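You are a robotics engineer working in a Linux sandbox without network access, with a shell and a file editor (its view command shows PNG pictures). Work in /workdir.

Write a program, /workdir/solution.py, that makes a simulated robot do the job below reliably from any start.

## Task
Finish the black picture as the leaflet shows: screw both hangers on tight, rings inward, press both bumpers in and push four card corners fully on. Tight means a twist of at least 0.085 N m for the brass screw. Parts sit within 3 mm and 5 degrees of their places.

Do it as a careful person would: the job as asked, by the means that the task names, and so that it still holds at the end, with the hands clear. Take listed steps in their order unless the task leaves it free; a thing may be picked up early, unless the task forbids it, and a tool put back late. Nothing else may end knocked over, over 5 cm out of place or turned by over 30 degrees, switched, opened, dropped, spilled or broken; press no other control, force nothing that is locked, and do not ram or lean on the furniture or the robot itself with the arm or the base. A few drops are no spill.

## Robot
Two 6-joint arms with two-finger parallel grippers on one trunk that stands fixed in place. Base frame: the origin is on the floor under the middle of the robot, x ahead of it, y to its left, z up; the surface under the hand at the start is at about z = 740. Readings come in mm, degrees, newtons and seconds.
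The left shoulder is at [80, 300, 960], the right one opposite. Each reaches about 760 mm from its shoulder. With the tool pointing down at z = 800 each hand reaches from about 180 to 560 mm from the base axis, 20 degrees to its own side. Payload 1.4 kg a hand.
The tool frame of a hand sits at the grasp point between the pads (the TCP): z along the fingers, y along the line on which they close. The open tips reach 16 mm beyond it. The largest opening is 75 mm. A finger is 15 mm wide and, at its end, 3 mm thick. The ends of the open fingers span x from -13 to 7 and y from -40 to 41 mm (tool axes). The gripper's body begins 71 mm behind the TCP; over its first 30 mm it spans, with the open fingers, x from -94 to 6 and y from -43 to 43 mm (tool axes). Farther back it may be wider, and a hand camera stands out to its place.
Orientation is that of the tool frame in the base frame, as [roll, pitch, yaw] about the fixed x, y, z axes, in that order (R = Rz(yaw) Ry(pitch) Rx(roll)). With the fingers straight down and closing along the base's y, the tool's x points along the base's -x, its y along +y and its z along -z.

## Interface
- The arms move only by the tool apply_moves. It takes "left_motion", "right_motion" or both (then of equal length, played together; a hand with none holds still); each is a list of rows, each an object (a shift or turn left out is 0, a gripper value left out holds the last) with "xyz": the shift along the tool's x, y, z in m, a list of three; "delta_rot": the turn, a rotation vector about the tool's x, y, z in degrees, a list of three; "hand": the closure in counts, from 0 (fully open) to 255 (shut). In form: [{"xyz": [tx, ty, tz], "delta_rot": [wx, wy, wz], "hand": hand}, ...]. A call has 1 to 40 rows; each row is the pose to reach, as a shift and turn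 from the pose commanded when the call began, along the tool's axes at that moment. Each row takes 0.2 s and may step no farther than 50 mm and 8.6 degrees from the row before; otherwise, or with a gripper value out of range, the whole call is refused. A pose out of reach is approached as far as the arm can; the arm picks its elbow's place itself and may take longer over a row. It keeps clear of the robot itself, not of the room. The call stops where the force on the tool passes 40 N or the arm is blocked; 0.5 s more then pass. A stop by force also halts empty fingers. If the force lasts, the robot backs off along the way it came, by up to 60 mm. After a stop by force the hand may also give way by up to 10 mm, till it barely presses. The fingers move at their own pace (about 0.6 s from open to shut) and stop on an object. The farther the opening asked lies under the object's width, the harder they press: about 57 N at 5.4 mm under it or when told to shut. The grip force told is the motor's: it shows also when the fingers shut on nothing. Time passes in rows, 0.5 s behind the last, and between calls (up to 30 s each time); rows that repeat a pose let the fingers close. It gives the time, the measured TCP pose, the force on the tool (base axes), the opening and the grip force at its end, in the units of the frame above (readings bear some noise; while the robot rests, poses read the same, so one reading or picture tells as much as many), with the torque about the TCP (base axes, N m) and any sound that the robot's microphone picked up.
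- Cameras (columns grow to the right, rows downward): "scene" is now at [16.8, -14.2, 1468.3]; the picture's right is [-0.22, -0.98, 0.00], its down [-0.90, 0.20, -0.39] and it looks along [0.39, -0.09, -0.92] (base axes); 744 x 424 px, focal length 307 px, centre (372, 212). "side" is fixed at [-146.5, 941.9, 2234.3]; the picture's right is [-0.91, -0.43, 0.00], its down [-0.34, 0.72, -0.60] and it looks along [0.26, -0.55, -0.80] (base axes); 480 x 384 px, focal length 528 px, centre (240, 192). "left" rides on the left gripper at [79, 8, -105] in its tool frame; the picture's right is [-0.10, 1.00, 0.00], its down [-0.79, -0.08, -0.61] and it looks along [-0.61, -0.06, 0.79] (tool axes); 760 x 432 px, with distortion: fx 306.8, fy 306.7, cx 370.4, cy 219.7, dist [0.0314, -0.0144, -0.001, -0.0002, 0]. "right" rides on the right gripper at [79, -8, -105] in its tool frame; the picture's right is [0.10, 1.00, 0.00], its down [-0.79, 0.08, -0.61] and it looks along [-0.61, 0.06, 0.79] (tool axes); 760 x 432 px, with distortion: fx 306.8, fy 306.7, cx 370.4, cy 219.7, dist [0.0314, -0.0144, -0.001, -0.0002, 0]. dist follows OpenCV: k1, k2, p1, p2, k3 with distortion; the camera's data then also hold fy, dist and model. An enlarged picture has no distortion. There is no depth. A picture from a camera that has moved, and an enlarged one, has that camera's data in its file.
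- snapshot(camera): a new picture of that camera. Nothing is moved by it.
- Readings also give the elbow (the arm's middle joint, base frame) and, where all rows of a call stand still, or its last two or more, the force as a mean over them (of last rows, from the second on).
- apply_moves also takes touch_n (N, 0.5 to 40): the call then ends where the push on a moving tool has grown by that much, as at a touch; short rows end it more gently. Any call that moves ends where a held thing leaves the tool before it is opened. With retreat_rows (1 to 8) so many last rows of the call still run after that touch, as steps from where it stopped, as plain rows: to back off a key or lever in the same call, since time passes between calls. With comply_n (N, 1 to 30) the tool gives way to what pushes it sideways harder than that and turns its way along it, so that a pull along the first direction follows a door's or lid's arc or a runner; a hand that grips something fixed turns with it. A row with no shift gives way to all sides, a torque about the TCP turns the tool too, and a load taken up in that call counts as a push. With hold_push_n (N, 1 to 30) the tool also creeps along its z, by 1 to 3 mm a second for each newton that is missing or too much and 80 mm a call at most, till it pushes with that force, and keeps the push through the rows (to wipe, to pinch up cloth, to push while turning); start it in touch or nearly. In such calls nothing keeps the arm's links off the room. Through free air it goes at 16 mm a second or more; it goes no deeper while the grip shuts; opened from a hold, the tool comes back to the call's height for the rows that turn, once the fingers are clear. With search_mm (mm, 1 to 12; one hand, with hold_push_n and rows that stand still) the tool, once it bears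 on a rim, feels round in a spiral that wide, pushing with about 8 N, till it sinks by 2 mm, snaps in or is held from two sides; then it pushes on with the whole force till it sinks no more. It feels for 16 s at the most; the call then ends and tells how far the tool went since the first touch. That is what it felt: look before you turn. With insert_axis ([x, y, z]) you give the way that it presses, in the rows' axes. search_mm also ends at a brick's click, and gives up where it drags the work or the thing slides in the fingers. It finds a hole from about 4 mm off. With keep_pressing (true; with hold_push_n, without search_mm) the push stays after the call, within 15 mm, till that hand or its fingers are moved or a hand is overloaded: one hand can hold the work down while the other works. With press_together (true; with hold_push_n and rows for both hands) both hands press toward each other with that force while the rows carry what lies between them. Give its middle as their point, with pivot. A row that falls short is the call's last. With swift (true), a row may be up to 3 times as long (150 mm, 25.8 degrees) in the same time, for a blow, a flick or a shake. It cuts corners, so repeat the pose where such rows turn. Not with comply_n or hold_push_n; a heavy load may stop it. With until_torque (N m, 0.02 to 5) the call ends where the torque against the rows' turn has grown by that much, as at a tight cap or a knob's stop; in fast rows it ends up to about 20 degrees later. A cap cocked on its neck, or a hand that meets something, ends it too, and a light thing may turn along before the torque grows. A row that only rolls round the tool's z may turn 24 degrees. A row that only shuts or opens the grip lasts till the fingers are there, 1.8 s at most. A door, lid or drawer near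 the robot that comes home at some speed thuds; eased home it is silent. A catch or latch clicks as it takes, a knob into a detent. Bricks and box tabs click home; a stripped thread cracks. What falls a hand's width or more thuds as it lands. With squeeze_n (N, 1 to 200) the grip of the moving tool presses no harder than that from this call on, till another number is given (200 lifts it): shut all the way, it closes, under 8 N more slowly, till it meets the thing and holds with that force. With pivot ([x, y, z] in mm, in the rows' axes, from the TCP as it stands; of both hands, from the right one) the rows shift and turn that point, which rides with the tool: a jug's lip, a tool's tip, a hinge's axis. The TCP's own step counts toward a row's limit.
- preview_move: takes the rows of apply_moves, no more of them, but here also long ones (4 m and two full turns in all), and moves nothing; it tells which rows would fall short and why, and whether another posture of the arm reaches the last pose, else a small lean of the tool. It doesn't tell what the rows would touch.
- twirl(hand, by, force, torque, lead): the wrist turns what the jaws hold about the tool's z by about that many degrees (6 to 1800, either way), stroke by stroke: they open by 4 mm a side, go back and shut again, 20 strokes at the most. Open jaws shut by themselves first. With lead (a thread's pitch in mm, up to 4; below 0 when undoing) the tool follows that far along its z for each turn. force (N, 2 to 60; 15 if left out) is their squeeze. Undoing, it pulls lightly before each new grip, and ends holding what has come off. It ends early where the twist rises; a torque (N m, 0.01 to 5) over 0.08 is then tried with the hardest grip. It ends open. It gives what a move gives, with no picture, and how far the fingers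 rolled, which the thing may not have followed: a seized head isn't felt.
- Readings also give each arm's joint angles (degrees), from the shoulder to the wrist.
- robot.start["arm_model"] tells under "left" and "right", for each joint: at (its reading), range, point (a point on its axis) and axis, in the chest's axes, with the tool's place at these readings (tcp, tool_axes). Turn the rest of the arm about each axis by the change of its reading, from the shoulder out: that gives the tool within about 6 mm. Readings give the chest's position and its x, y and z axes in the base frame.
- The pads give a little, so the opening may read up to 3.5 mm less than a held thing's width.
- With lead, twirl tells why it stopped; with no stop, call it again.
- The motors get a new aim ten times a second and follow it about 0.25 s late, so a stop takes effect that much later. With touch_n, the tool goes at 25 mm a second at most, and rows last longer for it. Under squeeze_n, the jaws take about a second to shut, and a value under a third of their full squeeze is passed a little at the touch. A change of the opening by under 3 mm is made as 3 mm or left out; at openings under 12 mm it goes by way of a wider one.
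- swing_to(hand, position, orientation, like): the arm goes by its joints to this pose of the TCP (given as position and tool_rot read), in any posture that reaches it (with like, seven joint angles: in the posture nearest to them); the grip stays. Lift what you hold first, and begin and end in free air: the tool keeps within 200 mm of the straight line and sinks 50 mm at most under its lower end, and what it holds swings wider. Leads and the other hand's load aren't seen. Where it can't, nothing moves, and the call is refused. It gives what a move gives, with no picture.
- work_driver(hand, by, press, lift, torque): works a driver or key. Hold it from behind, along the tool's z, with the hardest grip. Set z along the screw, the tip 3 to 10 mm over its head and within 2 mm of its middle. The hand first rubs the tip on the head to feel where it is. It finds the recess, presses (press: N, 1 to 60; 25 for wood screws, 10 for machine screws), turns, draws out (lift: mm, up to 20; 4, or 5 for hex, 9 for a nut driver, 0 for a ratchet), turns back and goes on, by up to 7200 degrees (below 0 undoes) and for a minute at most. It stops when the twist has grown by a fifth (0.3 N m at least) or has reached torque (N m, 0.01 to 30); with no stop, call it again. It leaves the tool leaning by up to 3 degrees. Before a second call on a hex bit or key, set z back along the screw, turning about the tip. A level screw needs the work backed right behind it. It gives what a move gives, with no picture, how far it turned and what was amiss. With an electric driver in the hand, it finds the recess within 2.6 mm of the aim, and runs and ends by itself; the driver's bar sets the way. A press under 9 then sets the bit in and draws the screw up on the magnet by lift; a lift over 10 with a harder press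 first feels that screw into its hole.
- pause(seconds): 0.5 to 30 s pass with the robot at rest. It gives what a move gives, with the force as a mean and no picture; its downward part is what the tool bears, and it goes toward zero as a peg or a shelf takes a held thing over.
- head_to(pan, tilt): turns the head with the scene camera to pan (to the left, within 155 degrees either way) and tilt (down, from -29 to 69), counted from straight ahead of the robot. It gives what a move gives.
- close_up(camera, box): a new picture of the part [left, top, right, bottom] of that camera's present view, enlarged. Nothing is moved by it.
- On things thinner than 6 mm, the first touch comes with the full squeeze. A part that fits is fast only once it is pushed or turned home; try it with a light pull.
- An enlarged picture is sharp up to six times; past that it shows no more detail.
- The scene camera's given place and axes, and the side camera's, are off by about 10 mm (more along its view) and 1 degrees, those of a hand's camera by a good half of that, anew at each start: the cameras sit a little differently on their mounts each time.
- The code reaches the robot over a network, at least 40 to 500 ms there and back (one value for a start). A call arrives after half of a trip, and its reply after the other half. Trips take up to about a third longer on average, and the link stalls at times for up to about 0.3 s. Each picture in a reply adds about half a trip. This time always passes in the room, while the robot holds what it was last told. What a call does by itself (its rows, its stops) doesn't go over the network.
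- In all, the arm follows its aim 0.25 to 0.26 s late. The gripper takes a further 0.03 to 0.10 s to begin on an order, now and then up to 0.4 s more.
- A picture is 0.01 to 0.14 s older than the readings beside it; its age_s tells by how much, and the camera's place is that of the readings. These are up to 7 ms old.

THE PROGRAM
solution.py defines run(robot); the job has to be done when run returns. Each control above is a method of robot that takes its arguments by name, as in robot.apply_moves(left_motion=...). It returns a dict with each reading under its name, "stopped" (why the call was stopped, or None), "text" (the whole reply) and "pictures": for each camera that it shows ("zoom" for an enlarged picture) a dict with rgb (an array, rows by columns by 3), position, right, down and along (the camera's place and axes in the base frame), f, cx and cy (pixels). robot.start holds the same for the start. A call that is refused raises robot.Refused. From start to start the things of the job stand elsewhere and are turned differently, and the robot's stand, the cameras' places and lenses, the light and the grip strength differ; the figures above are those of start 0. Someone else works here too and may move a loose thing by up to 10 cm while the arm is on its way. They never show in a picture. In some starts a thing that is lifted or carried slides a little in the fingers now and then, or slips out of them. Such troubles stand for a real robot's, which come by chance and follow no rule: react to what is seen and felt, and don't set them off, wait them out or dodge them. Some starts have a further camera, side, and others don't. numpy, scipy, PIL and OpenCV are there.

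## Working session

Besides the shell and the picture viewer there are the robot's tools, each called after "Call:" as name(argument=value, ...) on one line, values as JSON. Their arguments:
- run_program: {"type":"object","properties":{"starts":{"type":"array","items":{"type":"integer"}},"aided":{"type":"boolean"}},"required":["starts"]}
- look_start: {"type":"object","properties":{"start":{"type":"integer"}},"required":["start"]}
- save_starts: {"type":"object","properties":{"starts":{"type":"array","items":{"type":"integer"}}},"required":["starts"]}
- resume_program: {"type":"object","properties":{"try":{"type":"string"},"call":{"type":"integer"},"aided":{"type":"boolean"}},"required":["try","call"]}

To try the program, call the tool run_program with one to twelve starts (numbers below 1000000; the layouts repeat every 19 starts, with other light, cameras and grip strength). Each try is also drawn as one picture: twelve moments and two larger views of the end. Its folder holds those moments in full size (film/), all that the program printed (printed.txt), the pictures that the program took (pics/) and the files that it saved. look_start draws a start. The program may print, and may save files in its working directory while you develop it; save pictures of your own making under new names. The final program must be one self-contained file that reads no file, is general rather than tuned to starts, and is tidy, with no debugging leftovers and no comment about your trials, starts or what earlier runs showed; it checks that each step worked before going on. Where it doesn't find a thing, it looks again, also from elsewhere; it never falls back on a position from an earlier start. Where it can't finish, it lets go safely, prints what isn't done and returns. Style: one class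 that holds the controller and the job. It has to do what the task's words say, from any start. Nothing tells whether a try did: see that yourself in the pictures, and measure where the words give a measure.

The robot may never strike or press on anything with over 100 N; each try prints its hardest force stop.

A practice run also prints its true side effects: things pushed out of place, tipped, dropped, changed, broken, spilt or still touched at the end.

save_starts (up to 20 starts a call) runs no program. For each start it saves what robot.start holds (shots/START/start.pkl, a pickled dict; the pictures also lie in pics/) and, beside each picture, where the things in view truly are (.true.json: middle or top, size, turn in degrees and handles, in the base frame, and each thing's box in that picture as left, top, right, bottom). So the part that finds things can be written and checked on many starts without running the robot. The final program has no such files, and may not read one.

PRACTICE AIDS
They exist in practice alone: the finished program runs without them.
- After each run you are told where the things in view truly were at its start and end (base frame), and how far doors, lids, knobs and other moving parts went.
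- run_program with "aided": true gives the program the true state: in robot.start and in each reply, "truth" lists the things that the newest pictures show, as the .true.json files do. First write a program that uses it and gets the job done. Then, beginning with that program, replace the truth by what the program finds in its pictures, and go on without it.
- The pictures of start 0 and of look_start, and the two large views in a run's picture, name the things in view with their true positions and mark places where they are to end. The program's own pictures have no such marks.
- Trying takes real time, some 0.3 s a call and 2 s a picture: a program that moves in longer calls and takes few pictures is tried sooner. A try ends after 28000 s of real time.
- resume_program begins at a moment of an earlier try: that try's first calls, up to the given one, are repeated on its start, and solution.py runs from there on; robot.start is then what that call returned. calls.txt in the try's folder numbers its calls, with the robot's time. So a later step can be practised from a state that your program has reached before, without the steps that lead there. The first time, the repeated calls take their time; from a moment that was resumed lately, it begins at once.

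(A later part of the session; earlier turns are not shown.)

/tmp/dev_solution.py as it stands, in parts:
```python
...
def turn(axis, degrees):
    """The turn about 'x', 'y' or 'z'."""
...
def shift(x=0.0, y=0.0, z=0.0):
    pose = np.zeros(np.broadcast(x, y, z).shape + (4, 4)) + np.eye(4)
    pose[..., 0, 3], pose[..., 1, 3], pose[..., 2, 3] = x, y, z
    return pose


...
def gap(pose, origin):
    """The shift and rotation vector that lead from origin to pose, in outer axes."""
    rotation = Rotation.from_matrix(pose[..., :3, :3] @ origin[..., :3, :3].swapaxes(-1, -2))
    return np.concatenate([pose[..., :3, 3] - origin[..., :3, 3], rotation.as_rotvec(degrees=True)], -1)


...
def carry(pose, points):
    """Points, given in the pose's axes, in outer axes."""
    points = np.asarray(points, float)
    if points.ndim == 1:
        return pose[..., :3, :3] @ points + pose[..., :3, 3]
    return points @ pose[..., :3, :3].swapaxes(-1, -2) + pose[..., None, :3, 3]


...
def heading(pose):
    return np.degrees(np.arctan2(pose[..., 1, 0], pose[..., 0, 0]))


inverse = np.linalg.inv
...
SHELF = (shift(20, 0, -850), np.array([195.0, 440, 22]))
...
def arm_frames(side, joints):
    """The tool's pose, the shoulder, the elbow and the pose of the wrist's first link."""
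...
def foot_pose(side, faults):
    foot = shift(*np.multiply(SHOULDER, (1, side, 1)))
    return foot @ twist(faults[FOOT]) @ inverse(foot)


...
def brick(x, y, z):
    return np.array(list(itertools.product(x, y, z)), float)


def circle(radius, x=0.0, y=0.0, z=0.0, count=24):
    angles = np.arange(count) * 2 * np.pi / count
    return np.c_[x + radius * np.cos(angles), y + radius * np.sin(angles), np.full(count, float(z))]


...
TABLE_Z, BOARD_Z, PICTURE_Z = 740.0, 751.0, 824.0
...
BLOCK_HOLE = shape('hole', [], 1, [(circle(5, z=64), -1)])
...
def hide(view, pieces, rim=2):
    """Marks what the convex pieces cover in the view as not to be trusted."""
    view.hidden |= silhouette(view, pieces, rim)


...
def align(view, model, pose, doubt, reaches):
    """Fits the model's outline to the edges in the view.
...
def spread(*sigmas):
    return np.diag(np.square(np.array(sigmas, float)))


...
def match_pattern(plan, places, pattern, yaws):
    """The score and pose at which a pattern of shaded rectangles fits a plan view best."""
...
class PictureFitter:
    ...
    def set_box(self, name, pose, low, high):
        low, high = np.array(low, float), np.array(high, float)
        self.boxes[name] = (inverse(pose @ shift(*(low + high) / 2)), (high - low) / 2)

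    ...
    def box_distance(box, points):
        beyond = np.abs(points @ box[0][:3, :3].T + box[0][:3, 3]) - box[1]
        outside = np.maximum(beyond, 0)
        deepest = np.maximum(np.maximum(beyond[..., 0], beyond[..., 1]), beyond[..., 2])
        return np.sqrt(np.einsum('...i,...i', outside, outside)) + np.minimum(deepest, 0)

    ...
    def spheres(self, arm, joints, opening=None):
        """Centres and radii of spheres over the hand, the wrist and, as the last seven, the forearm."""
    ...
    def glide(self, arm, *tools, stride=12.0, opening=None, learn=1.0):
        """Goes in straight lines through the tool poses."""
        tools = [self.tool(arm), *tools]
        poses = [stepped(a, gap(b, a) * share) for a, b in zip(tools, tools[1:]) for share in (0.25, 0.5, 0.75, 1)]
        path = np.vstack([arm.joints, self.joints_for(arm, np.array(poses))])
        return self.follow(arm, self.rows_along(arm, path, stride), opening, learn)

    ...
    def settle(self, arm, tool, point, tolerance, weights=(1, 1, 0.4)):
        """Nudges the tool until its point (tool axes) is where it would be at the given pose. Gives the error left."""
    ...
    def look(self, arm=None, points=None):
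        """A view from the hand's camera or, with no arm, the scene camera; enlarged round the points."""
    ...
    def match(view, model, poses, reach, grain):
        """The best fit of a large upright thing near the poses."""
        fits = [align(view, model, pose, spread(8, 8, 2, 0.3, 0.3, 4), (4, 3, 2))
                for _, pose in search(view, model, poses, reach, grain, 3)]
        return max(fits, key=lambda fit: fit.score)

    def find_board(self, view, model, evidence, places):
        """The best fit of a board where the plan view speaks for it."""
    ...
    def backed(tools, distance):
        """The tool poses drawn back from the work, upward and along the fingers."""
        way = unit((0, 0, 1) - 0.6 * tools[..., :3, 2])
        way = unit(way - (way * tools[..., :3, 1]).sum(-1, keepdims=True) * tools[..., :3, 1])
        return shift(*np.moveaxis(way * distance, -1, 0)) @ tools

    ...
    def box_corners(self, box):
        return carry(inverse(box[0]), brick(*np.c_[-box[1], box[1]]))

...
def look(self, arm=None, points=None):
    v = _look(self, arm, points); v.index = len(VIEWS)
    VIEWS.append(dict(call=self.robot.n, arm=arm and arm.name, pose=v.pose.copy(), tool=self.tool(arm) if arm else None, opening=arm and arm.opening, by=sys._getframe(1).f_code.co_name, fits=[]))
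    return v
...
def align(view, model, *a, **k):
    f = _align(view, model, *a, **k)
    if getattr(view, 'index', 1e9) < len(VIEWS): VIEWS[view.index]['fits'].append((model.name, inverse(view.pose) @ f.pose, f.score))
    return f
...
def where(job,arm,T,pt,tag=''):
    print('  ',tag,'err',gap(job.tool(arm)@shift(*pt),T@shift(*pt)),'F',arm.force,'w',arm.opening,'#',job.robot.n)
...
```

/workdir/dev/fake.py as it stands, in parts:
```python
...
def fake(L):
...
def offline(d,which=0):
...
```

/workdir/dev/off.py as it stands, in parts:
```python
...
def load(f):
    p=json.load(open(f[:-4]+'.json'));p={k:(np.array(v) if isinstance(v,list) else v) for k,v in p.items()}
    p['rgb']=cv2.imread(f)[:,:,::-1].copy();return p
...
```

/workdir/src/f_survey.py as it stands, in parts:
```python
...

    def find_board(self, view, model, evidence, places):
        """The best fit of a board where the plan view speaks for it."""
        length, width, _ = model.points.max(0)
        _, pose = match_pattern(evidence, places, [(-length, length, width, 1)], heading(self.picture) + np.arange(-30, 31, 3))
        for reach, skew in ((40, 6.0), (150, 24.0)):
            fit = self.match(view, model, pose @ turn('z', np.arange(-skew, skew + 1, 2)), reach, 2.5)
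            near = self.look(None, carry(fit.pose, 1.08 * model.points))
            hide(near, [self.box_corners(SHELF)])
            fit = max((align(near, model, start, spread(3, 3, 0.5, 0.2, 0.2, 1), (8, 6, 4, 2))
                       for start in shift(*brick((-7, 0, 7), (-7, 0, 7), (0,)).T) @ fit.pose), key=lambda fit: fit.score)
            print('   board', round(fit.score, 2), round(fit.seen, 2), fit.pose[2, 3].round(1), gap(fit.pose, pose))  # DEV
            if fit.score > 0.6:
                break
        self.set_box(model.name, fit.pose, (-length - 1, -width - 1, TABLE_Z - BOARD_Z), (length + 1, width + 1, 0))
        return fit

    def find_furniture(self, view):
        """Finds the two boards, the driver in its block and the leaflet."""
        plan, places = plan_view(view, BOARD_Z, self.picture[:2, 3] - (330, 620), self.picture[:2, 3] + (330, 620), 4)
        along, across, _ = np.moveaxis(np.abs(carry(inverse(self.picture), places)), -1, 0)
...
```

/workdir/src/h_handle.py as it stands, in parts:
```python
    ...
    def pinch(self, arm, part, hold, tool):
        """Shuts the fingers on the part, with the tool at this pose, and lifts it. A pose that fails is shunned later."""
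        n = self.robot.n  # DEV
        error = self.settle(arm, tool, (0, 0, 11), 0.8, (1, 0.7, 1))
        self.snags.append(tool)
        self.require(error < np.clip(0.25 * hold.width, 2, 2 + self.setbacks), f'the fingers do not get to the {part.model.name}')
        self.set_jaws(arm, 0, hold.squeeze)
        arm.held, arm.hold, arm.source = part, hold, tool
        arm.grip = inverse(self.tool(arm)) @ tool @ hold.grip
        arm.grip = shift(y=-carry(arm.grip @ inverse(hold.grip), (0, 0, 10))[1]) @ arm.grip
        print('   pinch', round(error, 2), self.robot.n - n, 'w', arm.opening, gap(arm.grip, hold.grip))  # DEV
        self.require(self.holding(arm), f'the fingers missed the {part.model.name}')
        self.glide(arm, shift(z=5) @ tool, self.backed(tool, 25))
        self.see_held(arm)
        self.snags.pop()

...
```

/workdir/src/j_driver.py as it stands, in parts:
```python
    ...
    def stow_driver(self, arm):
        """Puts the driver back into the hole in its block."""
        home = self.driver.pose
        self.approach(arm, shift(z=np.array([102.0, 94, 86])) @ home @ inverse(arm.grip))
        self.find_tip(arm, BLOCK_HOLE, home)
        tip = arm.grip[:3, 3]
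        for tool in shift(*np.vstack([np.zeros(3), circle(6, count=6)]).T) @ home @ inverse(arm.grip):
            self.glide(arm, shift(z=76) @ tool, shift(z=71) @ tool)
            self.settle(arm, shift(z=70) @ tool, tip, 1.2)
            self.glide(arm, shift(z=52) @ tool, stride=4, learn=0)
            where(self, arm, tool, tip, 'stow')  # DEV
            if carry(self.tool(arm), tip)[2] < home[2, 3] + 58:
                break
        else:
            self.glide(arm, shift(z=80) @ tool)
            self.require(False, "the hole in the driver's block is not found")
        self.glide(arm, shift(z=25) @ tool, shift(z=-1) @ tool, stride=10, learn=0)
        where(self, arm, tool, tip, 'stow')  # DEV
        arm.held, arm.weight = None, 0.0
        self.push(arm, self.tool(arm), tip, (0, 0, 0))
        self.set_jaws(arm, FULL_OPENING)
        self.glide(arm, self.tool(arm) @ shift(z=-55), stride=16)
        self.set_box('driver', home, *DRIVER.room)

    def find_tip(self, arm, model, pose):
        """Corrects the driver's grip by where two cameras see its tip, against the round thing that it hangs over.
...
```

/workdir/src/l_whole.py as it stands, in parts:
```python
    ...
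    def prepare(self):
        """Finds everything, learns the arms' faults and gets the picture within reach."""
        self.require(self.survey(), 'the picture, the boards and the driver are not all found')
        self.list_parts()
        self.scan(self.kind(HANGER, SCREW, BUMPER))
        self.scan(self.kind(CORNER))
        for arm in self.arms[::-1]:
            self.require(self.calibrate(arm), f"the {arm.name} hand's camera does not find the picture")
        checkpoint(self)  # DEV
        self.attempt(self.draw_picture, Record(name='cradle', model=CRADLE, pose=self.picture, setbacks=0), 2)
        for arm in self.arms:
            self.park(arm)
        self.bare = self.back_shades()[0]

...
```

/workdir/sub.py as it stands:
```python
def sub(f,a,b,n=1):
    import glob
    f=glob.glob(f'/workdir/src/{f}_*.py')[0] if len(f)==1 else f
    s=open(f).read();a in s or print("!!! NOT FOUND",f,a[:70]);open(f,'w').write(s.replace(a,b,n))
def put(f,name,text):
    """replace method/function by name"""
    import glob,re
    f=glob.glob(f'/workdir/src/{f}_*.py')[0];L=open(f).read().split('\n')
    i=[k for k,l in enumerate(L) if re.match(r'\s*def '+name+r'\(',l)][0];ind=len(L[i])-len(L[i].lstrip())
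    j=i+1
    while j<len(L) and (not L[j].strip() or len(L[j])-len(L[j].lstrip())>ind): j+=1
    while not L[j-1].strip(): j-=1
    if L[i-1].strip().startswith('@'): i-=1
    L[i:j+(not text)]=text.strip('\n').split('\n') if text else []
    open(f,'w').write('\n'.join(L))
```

View /tmp/m.png

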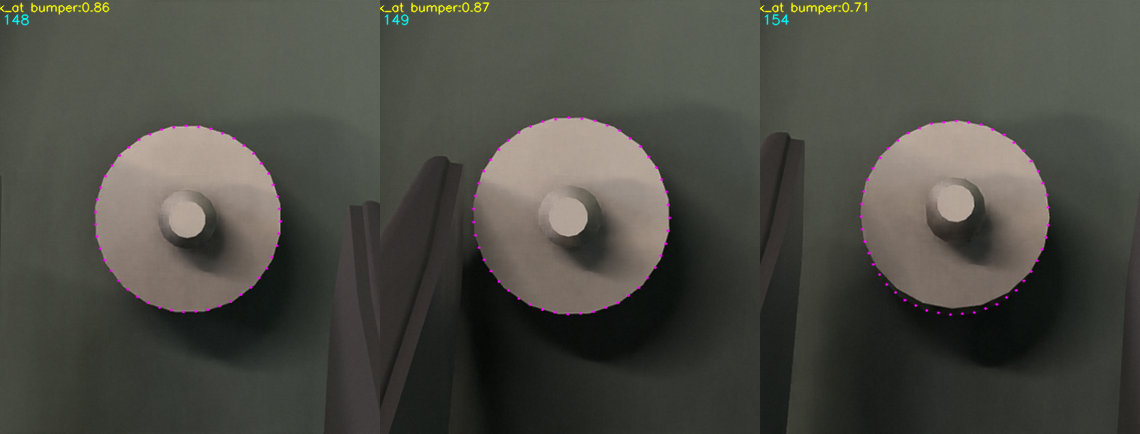

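```bash
cd /workdir && cat > /tmp/t.py <<'EOF'
exec(open('dev/fake.py').read())
job,get=offline('052_start114',359);arm=job.arms[0]
for J in ([-75.7,32.0,139.7,7.3,29.8,-96.8],[-80.1,35.1,144.4,-2.4,38.4,-99.1],[-80.03,36.67,144.61,-4.46,38.59,-99.03]):
    J=np.array(J);c,r=job.spheres(arm,J,27);d=job.box_distance(SHELF,c)-r;k=np.argsort(d)[:4]
    print(k-len(r),d[k].round(1),c[k].round().tolist(),r[k]);print('  elbow',arm_frames(-1,J)[2].round(),'wrist',arm_frames(-1,J)[3][:3,3].round())
    for n,b in job.boxes.items():
        d=job.box_distance(b,carry(foot_pose(-1,arm.faults),c))-r
        if d.min()<25: print('   ',n,d.min().round(1),d.argmin()-len(r))
# all stalls in history near the shelf
import glob
for f in sorted(glob.glob('runs/0[45]*/moves.pkl')):
    for m in pickle.load(open(f,'rb')):
        a=job.arms[m['side']>0];c,r=job.spheres(a,m['j1'],27);d=job.box_distance(SHELF,c)-r
        if d.min()<9: print(f[5:17],m['call'],d.min().round(1),d.argmin()-len(r),(m['aims'][-1]-m['j1']).round(1)) if np.abs(m['aims'][-1]-m['j1']).max()>1.3 or d.min()<3 else 0
EOF
python3 /tmp/t.py | head -50
```

```text
[-26 -23 -20 -17] [38.1 45.8 58.5 59.9] [[187.0, -498.0, 826.0], [156.0, -504.0, 807.0], [126.0, -509.0, 789.0], [148.0, -538.0, 832.0]] [21. 21. 21. 38.]
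  elbow [  99. -455. 1184.] wrist [ 123. -547.  950.]
    table 5.6 -42
    parts board 11.7 -44
    fence 17.9 -8
[-26 -23 -17 -16] [29.8 39.9 48.4 49.7] [[176.0, -490.0, 820.0], [148.0, -492.0, 797.0], [132.0, -526.0, 819.0], [113.0, -528.0, 842.0]] [21. 21. 38. 38.]
  elbow [  90. -469. 1176.] wrist [ 100. -531.  932.]
    table 8.5 -42
    parts board 8.5 -33
[-26 -23 -17 -16] [29.7 42.1 48.  48.4] [[176.0, -489.0, 814.0], [148.0, -491.0, 791.0], [133.0, -525.0, 813.0], [113.0, -526.0, 836.0]] [21. 21. 38. 38.]
  elbow [  91. -475. 1172.] wrist [ 100. -529.  925.]
    table 3.1 -42
    parts board 5.4 -33
041_start39/ 58 7.4 -11 [ 1.3  0.4  1.2  7.4  4.2 -0.7]
041_start39/ 59 7.3 -11 [ 1.3  0.2  1.4  7.3  4.2 -0.8]
041_start39/ 60 5.6 -11 [ 1.3  0.5  1.2  8.1  4.7 -0.7]
041_start39/ 61 5.6 -11 [ 1.3  0.5  1.2  8.2  4.7 -0.8]
041_start39/ 62 3.1 -11 [ 1.3  0.8  1.3  8.4  5.  -0.5]
042_start42/ 55 7.0 -11 [ 0.6  0.2  1.5  7.4  3.4 -0.1]
042_start58/ 58 8.6 -11 [ 1.4  0.1  1.5  7.1  4.  -0.4]
042_start58/ 59 7.1 -11 [ 1.5  0.   1.5  7.   3.9 -0.5]
042_start58/ 60 5.7 -11 [ 1.4  0.1  1.3  7.2  4.  -0.4]
042_start58/ 61 3.6 -11 [ 1.3  0.5  1.3  7.7  4.5 -0.2]
042_start59/ 70 -11.6 -11 [-1.5 -0.5 -0.9 -8.5 -4.4  0.1]
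042_start59/ 71 -11.7 -11 [-0.3 -6.8 -1.9 -1.7 -5.3 -1.4]
043_start57/ 55 1.2 -11 [-0.1  0.4  0.1 -0.4 -0.6  0.2]
043_start57/ 56 1.0 -11 [-0.1  0.5  0.5 -0.3 -0.2 -0. ]
043_start57/ 57 0.4 -11 [-0.1  0.4  0.3 -0.2 -0.2  0. ]
043_start63/ 189 -9.5 -11 [ 0.   0.1  0.3 -0.1 -0.1  0.3]
043_start63/ 191 -9.6 -11 [-0.2  0.1  0.2  0.  -0.1  0.2]
043_start63/ 192 -8.9 -11 [-0.2 -0.1  0.3 -0.1 -0.1  0.2]
043_start63/ 193 -9.0 -11 [-0.1 -0.1  0.2  0.  -0.1  0.1]
043_start63/ 609 1.7 -11 [-0.1  0.4 -0.1 -0.3  0.2 -0.1]
043_start63/ 610 -2.7 -11 [-0.   0.4 -0.2 -0.1  0.2  0. ]
043_start63/ 611 -2.8 -11 [ 0.1  0.4 -0.2 -0.1 -0.2 -0.2]
043_start63/ 656 0.1 -11 [ 0.2  0.6  0.4 -1.  -0.3  0.1]
043_start63/ 658 -7.9 -11 [ 0.1  0.4 -0.3 -0.2 -0.  -0.1]
043_start63/ 659 -11.8 -11 [-0.   0.5 -0.  -0.5  0.1  0. ]
043_start63/ 660 -12.0 -11 [ 0.   0.1 -0.   0.   0.  -0.3]
043_start63/ 661 -0.3 -24 [-0.3 -0.7  0.1  1.   0.6  0.1]
043_start63/ 700 -1.8 -38 [ 0.6  1.6 -2.8  1.2 -0.  -0.1]
043_start63/ 702 -5.4 -29 [ 0.   0.5  0.2 -0.4 -0.2 -0. ]
045_start85/ 57 7.3 -11 [-1.9 -0.2  1.6  6.  -6.1  0.1]
045_start85/ 58 5.7 -11 [-2.  -0.1  1.7  6.  -6.1  0.1]
045_start85/ 59 4.5 -11 [-1.9 -0.1  1.7  6.  -6.2  0.1]
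045_start85/ 60 4.4 -11 [-2.1 -0.1  1.8  6.5 -6.8  0.1]
045_start85/ 61 2.4 -11 [-2.2  0.1  1.7  7.1 -7.2  0. ]
045_start88/ 142 1.5 -20 [-0.1  0.8 -1.4  0.7  0.1  0.3]
045_start88/ 144 1.1 -20 [-0.1 -0.6  1.3 -0.7  0.3  0.3]
045_start88/ 145 0.8 -20 [-0.1 -0.7  1.7 -1.1  0.2  0.3]
```

```bash
cd /workdir && cat > /tmp/e.py <<'EOF'
exec(open('/workdir/sub.py').read())
put('f','find_board','''    def find_board(self, view, model, evidence, places):
        """The best fit of a board where the plan view speaks for it or, failing that, where its edges do."""
        length, width, _ = model.points.max(0)
        _, pose = match_pattern(evidence, places, [(-length, length, width, 1)], heading(self.picture) + np.arange(-30, 31, 3))
        fits = []
        for reach in (0, 40, 150):
            turns = turn('z', np.arange(-reach // 6, reach // 6 + 1, 2.0))
            rough = self.match(view, model, pose @ turns, reach, 2.5).pose if reach else pose
            near = self.look(None, carry(rough, 1.15 * model.points))
            hide(near, [self.box_corners(SHELF)])
            fits += [align(near, model, start, spread(3, 3, 0.5, 0.2, 0.2, 1), (8, 6, 4, 2))
                     for start in shift(*brick((-7, 0, 7), (-7, 0, 7), (0,)).T) @ rough]
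            fit = max(fits, key=lambda fit: fit.score * (1 + fit.seen))
            print('   board', round(fit.score, 2), round(fit.seen, 2), fit.pose[2, 3].round(1), gap(fit.pose, pose))  # DEV
            if fit.score > 0.55:
                break
        self.set_box(model.name, fit.pose, (-length - 1, -width - 1, TABLE_Z - BOARD_Z), (length + 1, width + 1, 0))
        return fit
''')
sub('j', """        tip = arm.grip[:3, 3]
        for tool in shift(*np.vstack([np.zeros(3), circle(6, count=6)]).T) @ home @ inverse(arm.grip):
            self.glide(arm, shift(z=76) @ tool, shift(z=71) @ tool)
            self.settle(arm, shift(z=70) @ tool, tip, 1.2)
            self.glide(arm, shift(z=52) @ tool, stride=4, learn=0)
            where(self, arm, tool, tip, 'stow')  # DEV
            if carry(self.tool(arm), tip)[2] < home[2, 3] + 58:
                break
""", """        for step in np.vstack([np.zeros((2, 3)), circle(6, count=6)]):
            tool, tip = shift(*step) @ home @ inverse(arm.grip), arm.grip[:3, 3]
            self.glide(arm, shift(z=77) @ tool, shift(z=72) @ tool)
            self.settle(arm, shift(z=71) @ tool, tip, 1.2)
            self.glide(arm, shift(z=50) @ tool, stride=4, learn=0)
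            where(self, arm, tool, tip, 'stow')  # DEV
            over = carry(self.tool(arm), tip)[2] - mouth[2]
            if over < -8:
                break
            arm.grip = inverse(self.tool(arm)) @ shift(*-sight * over / sight[2]) @ self.tool(arm) @ arm.grip
""")
sub('j', '''        """Puts the driver back into the hole in its block."""
        home = self.driver.pose
''', '''        """Puts the driver back into the hole in its block. A touch on the block tells how far off the tip was seen."""
        home = self.driver.pose
        mouth = carry(home, BLOCK_HOLE.middle)
''')
sub('j', """        self.find_tip(arm, BLOCK_HOLE, home)
""", """        lookouts = self.find_tip(arm, BLOCK_HOLE, home)
        sight = lookouts[0].view.pose[:3, 3] - mouth if len(lookouts) == 1 else np.array([0, 0, 1.0])
""")
sub('l', "setbacks=0), 2)", "setbacks=0), 3)")
sub('h', """        error = self.settle(arm, tool, (0, 0, 11), 0.8, (1, 0.7, 1))
        self.snags.append(tool)
""", """        error = self.settle(arm, tool, (0, 0, 11), 0.8, (1, 0.7, 1))
        if error > 2:
            print('   again', round(error, 2))  # DEV
            self.glide(arm, self.backed(tool, 12))
            self.settle(arm, self.backed(tool, 10), (0, 0, 11), 1)
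            self.glide(arm, tool, stride=3, learn=0)
            error = self.settle(arm, tool, (0, 0, 11), 0.8, (1, 0.7, 1))
        self.snags.append(tool)
""")
EOF
python3 /tmp/e.py; grep -h "stow err" runs/04[2-9]*/out.txt runs/052*/out.txt | sed 's/  */ /g' | cut -c1-40 | tr '\n' ';' | sed 's/ stow err //g'; echo; sed -n 92,108p runs/052_start116/out.txt | sed 's/  */ /g; s/np.float64//g' | cut -c1-150;  sed -n 322,334p runs/052_start116/out.txt | sed 's/  */ /g' | cut -c1-150; sed -n 488,504p runs/052_start116/out.txt | sed 's/  */ /g; s/np.float64//g' | cut -c1-150
```

```text
[-2.23 -0.56 50.25 0.15 0.37 -;[-1.68 0.33 1.77 0.34 0.38 -0.;[ 2.13 0.05 56.3 -0.08 -0.26 0;[ 1. -0.91 -1.37 -0.15 -0.15 0;[-1.04 -0.28 52.42 0.05 0.08 -;[-0.14 -0.67 -0.12 0.11 -0.03 ;[-0.55 -0.05 55.83 -0.02 0.09 ;[-1.29 0.73 1.16 -0. 0.29 0.2 ;[ 0.69 -1.45 54. -0.11 -0.1 -0;[ 0.34 -0.6 0.02 -0.13 -0.22 -;[14.23 -3.16 70.67 -0.77 -2.97;[15.81 -2.8 70.6 -0.51 -3.05 0;[14.75 -4.15 70.5 -0.66 -3.04 ;[13.16 -2.93 70.6 -0.68 -2.78 ;[-4.2 1.53 52.29 0.35 0.69 -0.;[-1.05 2.02 10.26 0.06 -0.21 0;[ 0.55 -0.07 51.22 -0.05 -0.01;[ 0.56 -1.01 -0.67 -0.36 -0.12;[-0.69 -2.73 52.28 -0.27 0.06 ;[ 0.36 -1.14 -0.82 -0.09 -0.14;[-0.36 0.39 52.84 0.21 0.11 -0;[-0.35 -1.19 -0.98 0.13 -0.08 ;[-1.24 -0.2 52.06 -0.19 0.07 0;[-0.62 -0.13 1.2 -0.02 0.08 -0;[-0.23 -1.14 51.01 0.15 -0.03 ;[-0.24 -0.17 -0.14 0.19 -0.13 ;[12.61 -5.21 66.28 -0.8 -2.24 ;[ 9.57 -1.09 66.7 -0.62 -2.04 ;[12.97 -5. 66.12 -0.89 -2.25 0;[ 1.07 -1.08 60.63 -0.41 -0.53;[ 1.65 1.24 50.63 0.01 -0.32 -;[ 3.17 1.19 6.27 -0.09 -0.83 0;[-0.03 -1.13 52.59 -0.2 0.08 0;[ 0.33 -0.83 -1.27 -0.13 -0.02;[ 0.36 -0.53 50.83 0.06 -0.23 ;[ 0.45 -1.09 -0.99 -0.1 -0.24 ;[ 0.5 0.04 50.23 0.15 -0.07 0.;[-0.49 -1.36 -0.44 -0.02 -0.26;[15.5 -3.06 66.51 -0.4 -2.73 0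;[15.81 -4.12 69.54 -0.79 -3.09;[ 9.95 -1.65 69.55 -0.49 -2.44;[10.52 -3.61 69.86 -0.42 -2.25;[13.6 -3.75 69.71 -0.56 -2.83 ;[13.93 -3.86 69.63 -0.65 -2.61;[17.56 -6.51 69.7 -0.89 -2.97 ;[13.2 -3.9 69.74 -0.64 -2.68 -;[14. -3.88 69.96 -0.59 -2.68 -;[11.72 -2.64 69.92 -0.53 -2.5 ;[11.14 -1.85 69.72 -0.19 -2.23;[ 0.84 -0.02 68.81 -0.06 -0.84;[16.82 -4.84 69.86 -0.86 -2.96;[16.71 -4.74 69.87 -0.65 -2.96;[15.05 -2.04 70.06 -0.56 -2.94;[16.83 -2.77 69.79 -0.56 -3.03;[13.06 -2.85 70.15 -0.61 -2.65;[-3.59 -0.39 56.5 -0.14 0.29 -;[-2.06 -1.49 12.19 -0.21 -0.01;[ 1.06 0.36 57.43 0.16 -0.41 -;[ 1.93 -0.05 2. -0.03 -0.22 0.;[ 0.83 -1.79 51.3 -0.01 -0.17 ;[ 0.61 -0.92 -1.18 0.07 0.02 -;
 OFFSET left screw [-0.01 -0.23 -0. 0.68 -0.34 -0. ] TRUE [1. 0. 0.] yaw 10.0 tilt 0
 picture [ 0.13 0.5 0.58 0.09 0.27 -0. ] 0.75 0.39 v 64
 see left hanger [ 0.27 -0.2 -0.01 0.03 -0.03 1.44] 0.61 0.8 v 65
 OFFSET left hanger [ 0.26 -0.43 -0.04 0.28 -0.01 2.17] TRUE [ 1. 0. -0.3] yaw -87.0 tilt 0
 track [ 0.16 0.19 -0. 0. 0. -0.15] 0.89 0.94 tilt 0.37 v 66
 review left hanger [-0.06 0.36 -0. 0.03 0.01 0.1 ] 0.71 0.81 v 67
STEP mount_hanger right screw # 162 282.4
move right hanger right 21.6 -30.0 0.71 # 162 282.4
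 first right hanger 0.0 v 68
right screw: the hanger is not where it was
TROUBLE
== checkpoint call 164 t=286.7
 track [-0. -0. -0. 0. 0. 0.] 0.89 0.94 tilt 0.37 v 69
 review right screw [ 0.06 0.04 0. 0.01 -0.01 6.01] 0.73 1.0 v 70
 examine [ 388.82 -375.4 750.49] [] v 72
 spot hanger [ 369.47 -333.52 740.14] 1.0 0.59 v 73
 spot hanger [ 369.32 -333.9 739.93] 1.0 0.59 v 73
 TRUTH driver shaft [ 37.98 -84.73 19. ] None None -4514.5 [0.0, -0.01, 1.0]
 track [ 0. -0.06 -0. 0. 0. -0. ] 0.9 0.87 tilt 0.02 v 185
 up 26 err [-1.54 -2.24 19.75 -0.36 0.58 2.05] F [ 0.1 0.3 -4.4] w 41.8 # 409
 TRUTH driver shaft [ 37.98 -84.73 26. ] None None -4514.5 [0.0, -0.01, 1.0]
 track [ 0. -0. -0. 0. 0. 0.] 0.89 0.87 tilt 0.37 v 186
 TRUTH strap hanger [ 35.6 -73.8 11. ] 90.0 0 
 TRUTH strap hanger [34.36 76.25 11. ] -89.0 0 
 TRUTH brass screw [34.05 85.24 -3. ] -36.0 0 
 TRUTH brass screw [ 34.95 -83.83 -3. ] -169.0 0 
 tip [-0.95 -1.54] sight [ 0.61 -0.42 -0.68] 134 0.72 v 188
 stow err [15.5 -3.06 66.51 -0.4 -2.73 0.08] F [1.3 0.1 0.3] w 41.8 # 418
 stow err [15.81 -4.12 69.54 -0.79 -3.09 0.09] F [ 1.3 -0.6 0.6] w 41.8 # 429
 stow err [ 9.95 -1.65 69.55 -0.49 -2.44 -0.09] F [-0.3 0.8 0.9] w 41.8 # 435
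 SEAT upper left corner [0.9 0.91 0.93 1. ] [ 0.96 0.38 -0.02 -0.02 0.06 0.11] v 271 TRUE [-1.36 0.77 0. ] yaw 178.0 tilt 0
STEP fit_corner upper right corner # 717 1170.3
move upper right corner left 27 -20.0 0.75 relay # 717 1170.3
 first upper right corner [16.07 -1.07 8.25 -0.43 0.05 0.01] 0.73 v 272
move upper right corner left 27 -30.0 0.64 relay # 719 1176.0
 first upper right corner 0.0 v 273
upper right corner: the corner is not where it was
TROUBLE
== checkpoint call 721 t=1178.7
 track [-0. -0. 0. -0. -0. -0.] 0.79 0.66 tilt 0.39 v 274
 SEAT upper right corner [0.6 0.6 0.17 1. ] False v 275 TRUE [ -1.36 152.26 0. ] yaw 178.0 tilt 0
 examine [639.96 196.9 779.52] [('corner', (1.0), (0.91)), ('corner', (1.0), (0.9)), ('corner', (1.0), (0.91)), ('corner', (1.0), (0.91)), ('corner', 
STEP fit_corner upper right corner # 727 1191.0
move upper right corner left 27 -20.0 0.69 relay # 727 1191.0
 first upper right corner [ 3.87 0.53 -0.63 -0.04 0.41 0.03] 1.01 v 278
 see upper right corner [-1.49 0.24 -0.55 0.07 0.11 0.02] 0.92 0.81 v 279
 see upper right corner [-2.34 0.31 0.82 -0.08 0.61 0. ] 0.91 0.79 v 280
```

```bash
cd /workdir && ls && wc -l src/*.py && cat mk.sh final.sh && cat dev/fake.py && cat dev/full.py
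```

```text
__pycache__
dev
final.sh
lg
lst.py
mk.sh
mont.py
out.txt
ov
pics
runs
shots
show.py
solution.py
src
start0
sub.py
   185 src/a_geom.py
   187 src/b_shapes.py
   299 src/c_vision.py
   300 src/d_motion.py
   104 src/e_look.py
   124 src/f_survey.py
   108 src/g_plan.py
   329 src/h_handle.py
   182 src/i_find.py
   185 src/j_driver.py
   318 src/k_job.py
   163 src/l_whole.py
     4 src/z_run.py
  2488 total
#!/bin/bash
cd /workdir; cat src/[a-y]_*.py dev/hook.py "$@" > solution.py; python3 -m py_compile solution.py; date
#!/bin/bash
cd /workdir; cat src/*.py | grep -v '# DEV$' > solution.py; python3 -m py_compile solution.py; python3 -m pyflakes solution.py 2>/dev/null; wc -l solution.py; date
import glob,json,pickle,time,sys
exec(''.join(open(f).read() for f in sorted(glob.glob('/workdir/src/[a-y]_*.py')))+open('/workdir/dev/hook.py').read())
def things(L): return list({(t['name'],tuple(t['centre'])):t for f in glob.glob(f'/workdir/shots/{L}/pics/*.true.json') for t in json.load(open(f))['things']}.values())
def fake(L):
    R=Record(start=pickle.load(open(f'/workdir/shots/{L}/start.pkl','rb')),n=0);job=PictureFitter(R);T={t['name']:t for t in things(L)}
    job.picture=shift(*FRAMES[L],824);self=job
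    for a in job.arms: a.joints=a.aim=np.array([52.0*a.side,-22,112,84,0,-20*a.side]);a.calibrated=True
    self.set_box('table', shift(z=TABLE_Z), (0, -1500, -60), (1500, 1500, 0))
    self.set_box('picture', self.picture, (*-PICTURE_HALF, -PICTURE_THICKNESS), (*PICTURE_HALF, 0))
    self.set_box('cradle', self.picture, (-139, -22, -84), (139, 22, -10))
    self.set_box('cradle across', self.picture, (-22, -114, -84), (22, 114, -10))
    d=T['electric cross screwdriver'];D=shift(*d['centre'][:2],757)@turn('z',d['yaw']+90)
    job.driver=Record(name='driver',model=DRIVER,pose=D);B=D@shift(-85,30,-6);c=T.get('corner board') or dict(centre=np.mean([t['centre'] for t in things(L) if 'protector' in t['name']],0),yaw=T['corner protector']['yaw']+90);job.boards=[B,shift(*c['centre'][:2],751)@turn('z',c['yaw']+90)]
    for m,p in zip((PARTS_BOARD,CORNER_BOARD),job.boards): self.set_box(m.name,p,m.points.min(0)-(1,1,11),m.points.max(0)+(1,1,0))
    self.set_box('rack', self.boards[0], (-21, -94, 0), (9, 79, 7))
    self.set_box('fence', self.picture, (-600, -900, -200), (800, -590, 800))
    l=T.get('hanger leaflet');LP=shift(*l['centre'][:2],740)@turn('z',l['yaw']+90)@shift(-78) if l else job.picture@shift(240,0,-84)
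    self.set_box('leaflet', LP @ LEAFLET_LEAN, (-4, -220, 0), (60, 220, 308))
    self.set_box('block', D@shift(z=-6), BLOCK.points.min(0), BLOCK.points.max(0))
    self.set_box('driver', D, (-26, -24, 60), (26, 24, 222))
    true_parts(job,L)
    return job
def loadpic(f):
    p=json.load(open(f[:-4]+'.json'));p['rgb']=cv2.imread(f)[:,:,::-1].copy();return p
def offline(d,which=0):
    S=sorted(glob.glob(f'/workdir/runs/{d}/state_*.pkl'),key=lambda f:int(f.split('_')[-1][:-4]))
    job=PictureFitter.__new__(PictureFitter);job.robot=Record(n=0,clock=0);job.__dict__.update(pickle.load(open(S[which] if which<=0 else f'/workdir/runs/{d}/state_{which}.pkl','rb')))
    M={m.name:m for m in globals().values() if isinstance(m,Record) and hasattr(m,'pieces')}
    for p in job.parts+[job.driver]+getattr(job,'slots',[]):
        if hasattr(p,'model'): p.model=M[p.model.name]
    for a in job.arms: a.__dict__.setdefault('pressing',np.zeros(6));a.rest=np.array([52.0*a.side,-22,112,84,0,-20*a.side])
    job.snags=[];job.setbacks=0
    V=pickle.load(open(f'/workdir/runs/{d}/views.pkl','rb'))
    F=sorted(glob.glob(f"/workdir/runs/{d}/pics/*.png"),key=lambda f:int(f.split('/')[-1].split('_')[0]))[-len(V):]
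    def get(i):
        v=view_of(loadpic(F[i]),V[i]['pose'].copy());v.info=V[i];v.index=1000+i;T=V[i]['tool']
        if T is not None:
            hide(v,[carry(T,p) for p in [(FINGER+(0,V[i]['opening']/2,0))*(1,s,1) for s in (1,-1)]+[PALM]],2)
            a=[a for a in job.arms if a.name==V[i]['arm']][0];a.joints=job.joints_for(a,T)
        return v
    get.n=len(V);return job,get
def tile(ims,cols,out='/tmp/m.png'):
    h=max(i.shape[0] for i in ims);w=max(i.shape[1] for i in ims);M=np.zeros((h*((len(ims)+cols-1)//cols),w*cols,3),np.uint8)
    for k,i in enumerate(ims): M[k//cols*h:k//cols*h+i.shape[0],k%cols*w:k%cols*w+i.shape[1]]=i
    cv2.imwrite(out,M[:,:,::-1])
STAGES='msbc';MAXT=8
def skipped(job,step,part): return {'mount_hanger':'m','tighten':'s','fit_bumper':'b','fit_corner':'c'}[step.__name__] not in STAGES
def trouble_seen(job):
    print('TROUBLE');checkpoint(job);job.troubles=getattr(job,'troubles',0)+1
    if job.troubles>=MAXT: raise KeyError('too many troubles')
def experiment(robot):
    job=PictureFitter(robot)
    try: job.run()
    finally:
        checkpoint(job)
        for p in job.parts: print('FINAL',p.name,None if p.pose is None else job.offset(p),p.setbacks);true_offset(job,p)
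```

```bash
cd /workdir && grep -n "    def " src/*.py | awk -F'def ' '{print $1 $2}' | cut -c1-150
```

```text
src/d_motion.py:4:    __init__(self, robot):
src/d_motion.py:23:    new_arm(self, name, side):
src/d_motion.py:32:    given_pose(picture):
src/d_motion.py:35:    read_pose(self, name):
src/d_motion.py:39:    take_in(self, reply):
src/d_motion.py:46:    other(self, arm):
src/d_motion.py:49:    tool(self, arm, joints=None, faults=None, slack=0.0):
src/d_motion.py:56:    camera(self, arm):
src/d_motion.py:60:    joints_for(self, arm, tool):
src/d_motion.py:68:    set_box(self, name, pose, low, high):
src/d_motion.py:73:    box_distance(box, points):
src/d_motion.py:80:    limit_margin(joints):
src/d_motion.py:83:    spheres(self, arm, joints, opening=None):
src/d_motion.py:92:    obstacles(self, ignore=()):
src/d_motion.py:103:    clearance(self, arm, joints, opening=None, ignore=(), loaded=False, fine=False):
src/d_motion.py:138:    in_sight(self, eyes, point, ignore=(), margin=3):
src/d_motion.py:144:    plan_path(self, arm, goal):
src/d_motion.py:184:    send(self, arm, aims, opening=None, **options):
src/d_motion.py:204:    rows_along(self, arm, waypoints, stride):
src/d_motion.py:216:    burden(arm, joints):
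src/d_motion.py:222:    droop(self, arm, joints):
src/d_motion.py:226:    push(self, arm, tool, point, force, stride=10.0, hold=0):
src/d_motion.py:233:    follow(self, arm, rows, opening=None, learn=1.0):
src/d_motion.py:254:    travel(self, arm, goal, opening=None):
src/d_motion.py:259:    glide(self, arm, *tools, stride=12.0, opening=None, learn=1.0):
src/d_motion.py:266:    swoop(self, arm, tool, point, height, learn):
src/d_motion.py:275:    settle(self, arm, tool, point, tolerance, weights=(1, 1, 0.4)):
src/d_motion.py:289:    nudge(self, arm, step, stride=2.5):
src/d_motion.py:294:    set_jaws(self, arm, opening, squeeze=200.0):
src/d_motion.py:297:    park(self, arm):
src/e_look.py:3:    look(self, arm=None, points=None):
src/e_look.py:23:    look_at(self, arm, point, reach):
src/e_look.py:26:    viewpoints(self, arm, point, distances, rise, ignore=()):
src/e_look.py:39:    effort(arm, joints):
src/e_look.py:44:    sight_picture(self, arm):
src/e_look.py:59:    sight_fingers(self, arm):
src/e_look.py:71:    fit_faults(self, arm):
src/e_look.py:75:        misfit(faults):
src/e_look.py:86:    calibrate(self, arm):
src/f_survey.py:3:    survey(self):
src/f_survey.py:18:    find_picture(self, view):
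src/f_survey.py:33:    place_picture(self, pose):
src/f_survey.py:44:    track_picture(self, reach):
src/f_survey.py:62:    match(view, model, poses, reach, grain):
src/f_survey.py:68:    find_board(self, view, model, evidence, places):
src/f_survey.py:87:    find_furniture(self, view):
src/f_survey.py:107:    find_driver(self, view):
src/g_plan.py:3:    ease(self, arm, tools, opening, ignore=()):
src/g_plan.py:14:    backed(tools, distance):
src/g_plan.py:20:    hold_ease(self, arm, part, poses, holds, alike=None):
src/g_plan.py:41:    best_moves(self, part, anchors, costs, poses, holds=None):
src/g_plan.py:62:    free_places(self, part, rest):
src/g_plan.py:74:    set_downs(self, part, places):
src/g_plan.py:87:    next_move(self, part, goals, costs):
src/h_handle.py:3:    mask_parts(self, view, but=None):
src/h_handle.py:13:    reaches(view, model, pose):
src/h_handle.py:17:    refit(self, view, model, pose, reach, doubt, turns=(0.0,)):
src/h_handle.py:25:    see_part(self, arm, part, pose, reach, doubt):
src/h_handle.py:35:    see_picture(self, arm):
src/h_handle.py:47:    holding(self, arm):
src/h_handle.py:50:    see_held(self, arm):
src/h_handle.py:75:    require(condition, trouble):
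src/h_handle.py:80:    tool_for(model, pose, grip, near):
src/h_handle.py:85:    approach(self, arm, tools, opening=None):
src/h_handle.py:97:    lose(self, part):
src/h_handle.py:103:    close_in(self, move, part):
src/h_handle.py:133:    pinch(self, arm, part, hold, tool):
src/h_handle.py:155:    hover(self, move):
src/h_handle.py:162:    tool_with(self, arm, pose):
src/h_handle.py:168:    lower(self, arm, goal, depth, rehearsals=(1, 1 / 2, 1 / 3)):
src/h_handle.py:180:    locate(self, arm):
src/h_handle.py:185:    rub(self, arm, steps, radius):
src/h_handle.py:197:    tug(self, arm, place):
src/h_handle.py:214:    gauge(self, arm, goal, rehearsals):
src/h_handle.py:224:    set_down(self, move):
src/h_handle.py:237:    touch_down(self, arm, level):
src/h_handle.py:245:    let_go(self, arm, pose):
src/h_handle.py:252:    bring(self, part, goals, costs=(0,)):
src/h_handle.py:269:    choose_move(self, part, goals, costs):
src/h_handle.py:289:    best_tool(self, tools, costs, ignore=()):
src/h_handle.py:296:    push_out(self, part):
src/i_find.py:3:    box_corners(self, box):
src/i_find.py:6:    mask_room(self, view, tall=('leaflet', 'driver', 'block')):
src/i_find.py:20:    level_under(self, points):
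src/i_find.py:29:    sunk(self, model, pose):
src/i_find.py:33:    footings(self, view, pixel, model):
src/i_find.py:44:    shows_stem(view, pose):
src/i_find.py:52:    identify(self, view, model, pixel, guess=None):
src/i_find.py:74:    busy_spots(view):
src/i_find.py:83:    spot(self, view, models):
src/i_find.py:96:    let_down_at(self, place):
src/i_find.py:100:    claim(self, fits, allowance):
src/i_find.py:111:    scan(self, parts, by_hand=False):
src/i_find.py:142:    back_shades(self):
src/i_find.py:149:    litter(self):
src/i_find.py:158:    examine(self, place, parts, allowance):
src/i_find.py:169:    peer(self, centre, places, worth, distances=(230.0, 280.0)):
src/j_driver.py:3:    driver_hold(self):
src/j_driver.py:17:    take_driver(self):
src/j_driver.py:46:    stow_driver(self, arm):
src/j_driver.py:74:    find_tip(self, arm, model, pose):
src/j_driver.py:93:    check_tip(self, arm, lookouts, doubt, reach=4, lengthwise=10):
src/j_driver.py:113:    watch(self, arm, bit, point, sights):
src/j_driver.py:127:    set_bit(self, arm, screw):
src/j_driver.py:148:    drive(self, arm, screw):
src/j_driver.py:170:    withdraw(self, arm, tool):
src/k_job.py:3:    offset(self, part):
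src/k_job.py:8:    sits(self, part, distance, angle):
src/k_job.py:11:    in_hole(self, part):
src/k_job.py:14:    measure(self, arm, part, reach=4, doubt=ON_LEVEL, needed=True):
src/k_job.py:25:    draw_picture(self, cradle):
src/k_job.py:58:    lay_hanger(self, hanger):
src/k_job.py:75:    stand_screw(self, screw, hanger):
src/k_job.py:85:        is_in(miss):
src/k_job.py:108:    square_hanger(self, hanger):
src/k_job.py:132:    looks_straight(self, hanger, angle):
src/k_job.py:140:    mount_hanger(self, screw):
src/k_job.py:157:    tighten(self, screw):
src/k_job.py:168:    plug_bumper(self, bumper):
src/k_job.py:189:    fit_bumper(self, bumper):
src/k_job.py:219:    hangs(self, part):
src/k_job.py:222:    bite(self, corner, pose):
src/k_job.py:226:    check_seat(self, corner):
src/k_job.py:240:    stand_back(self, arm, corner):
src/k_job.py:247:    hang_corner(self, corner):
src/k_job.py:254:        stage(picture, reach, height, tilt):
src/k_job.py:279:    push_corner(self, corner, urge):
src/k_job.py:310:    fit_corner(self, corner):
src/l_whole.py:3:    review(self, part, guess=None):
src/l_whole.py:19:    put_back(self, arm):
src/l_whole.py:41:    recover(self):
src/l_whole.py:71:    give_up(self, arm):
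src/l_whole.py:79:    attempt(self, step, part, tries=6):
src/l_whole.py:95:    list_parts(self):
src/l_whole.py:107:    kind(self, *models):
src/l_whole.py:110:    done(self, part):
src/l_whole.py:113:    clear_view(self):
src/l_whole.py:117:    inspect(self, part):
src/l_whole.py:123:    prepare(self):
src/l_whole.py:137:    run(self):
```

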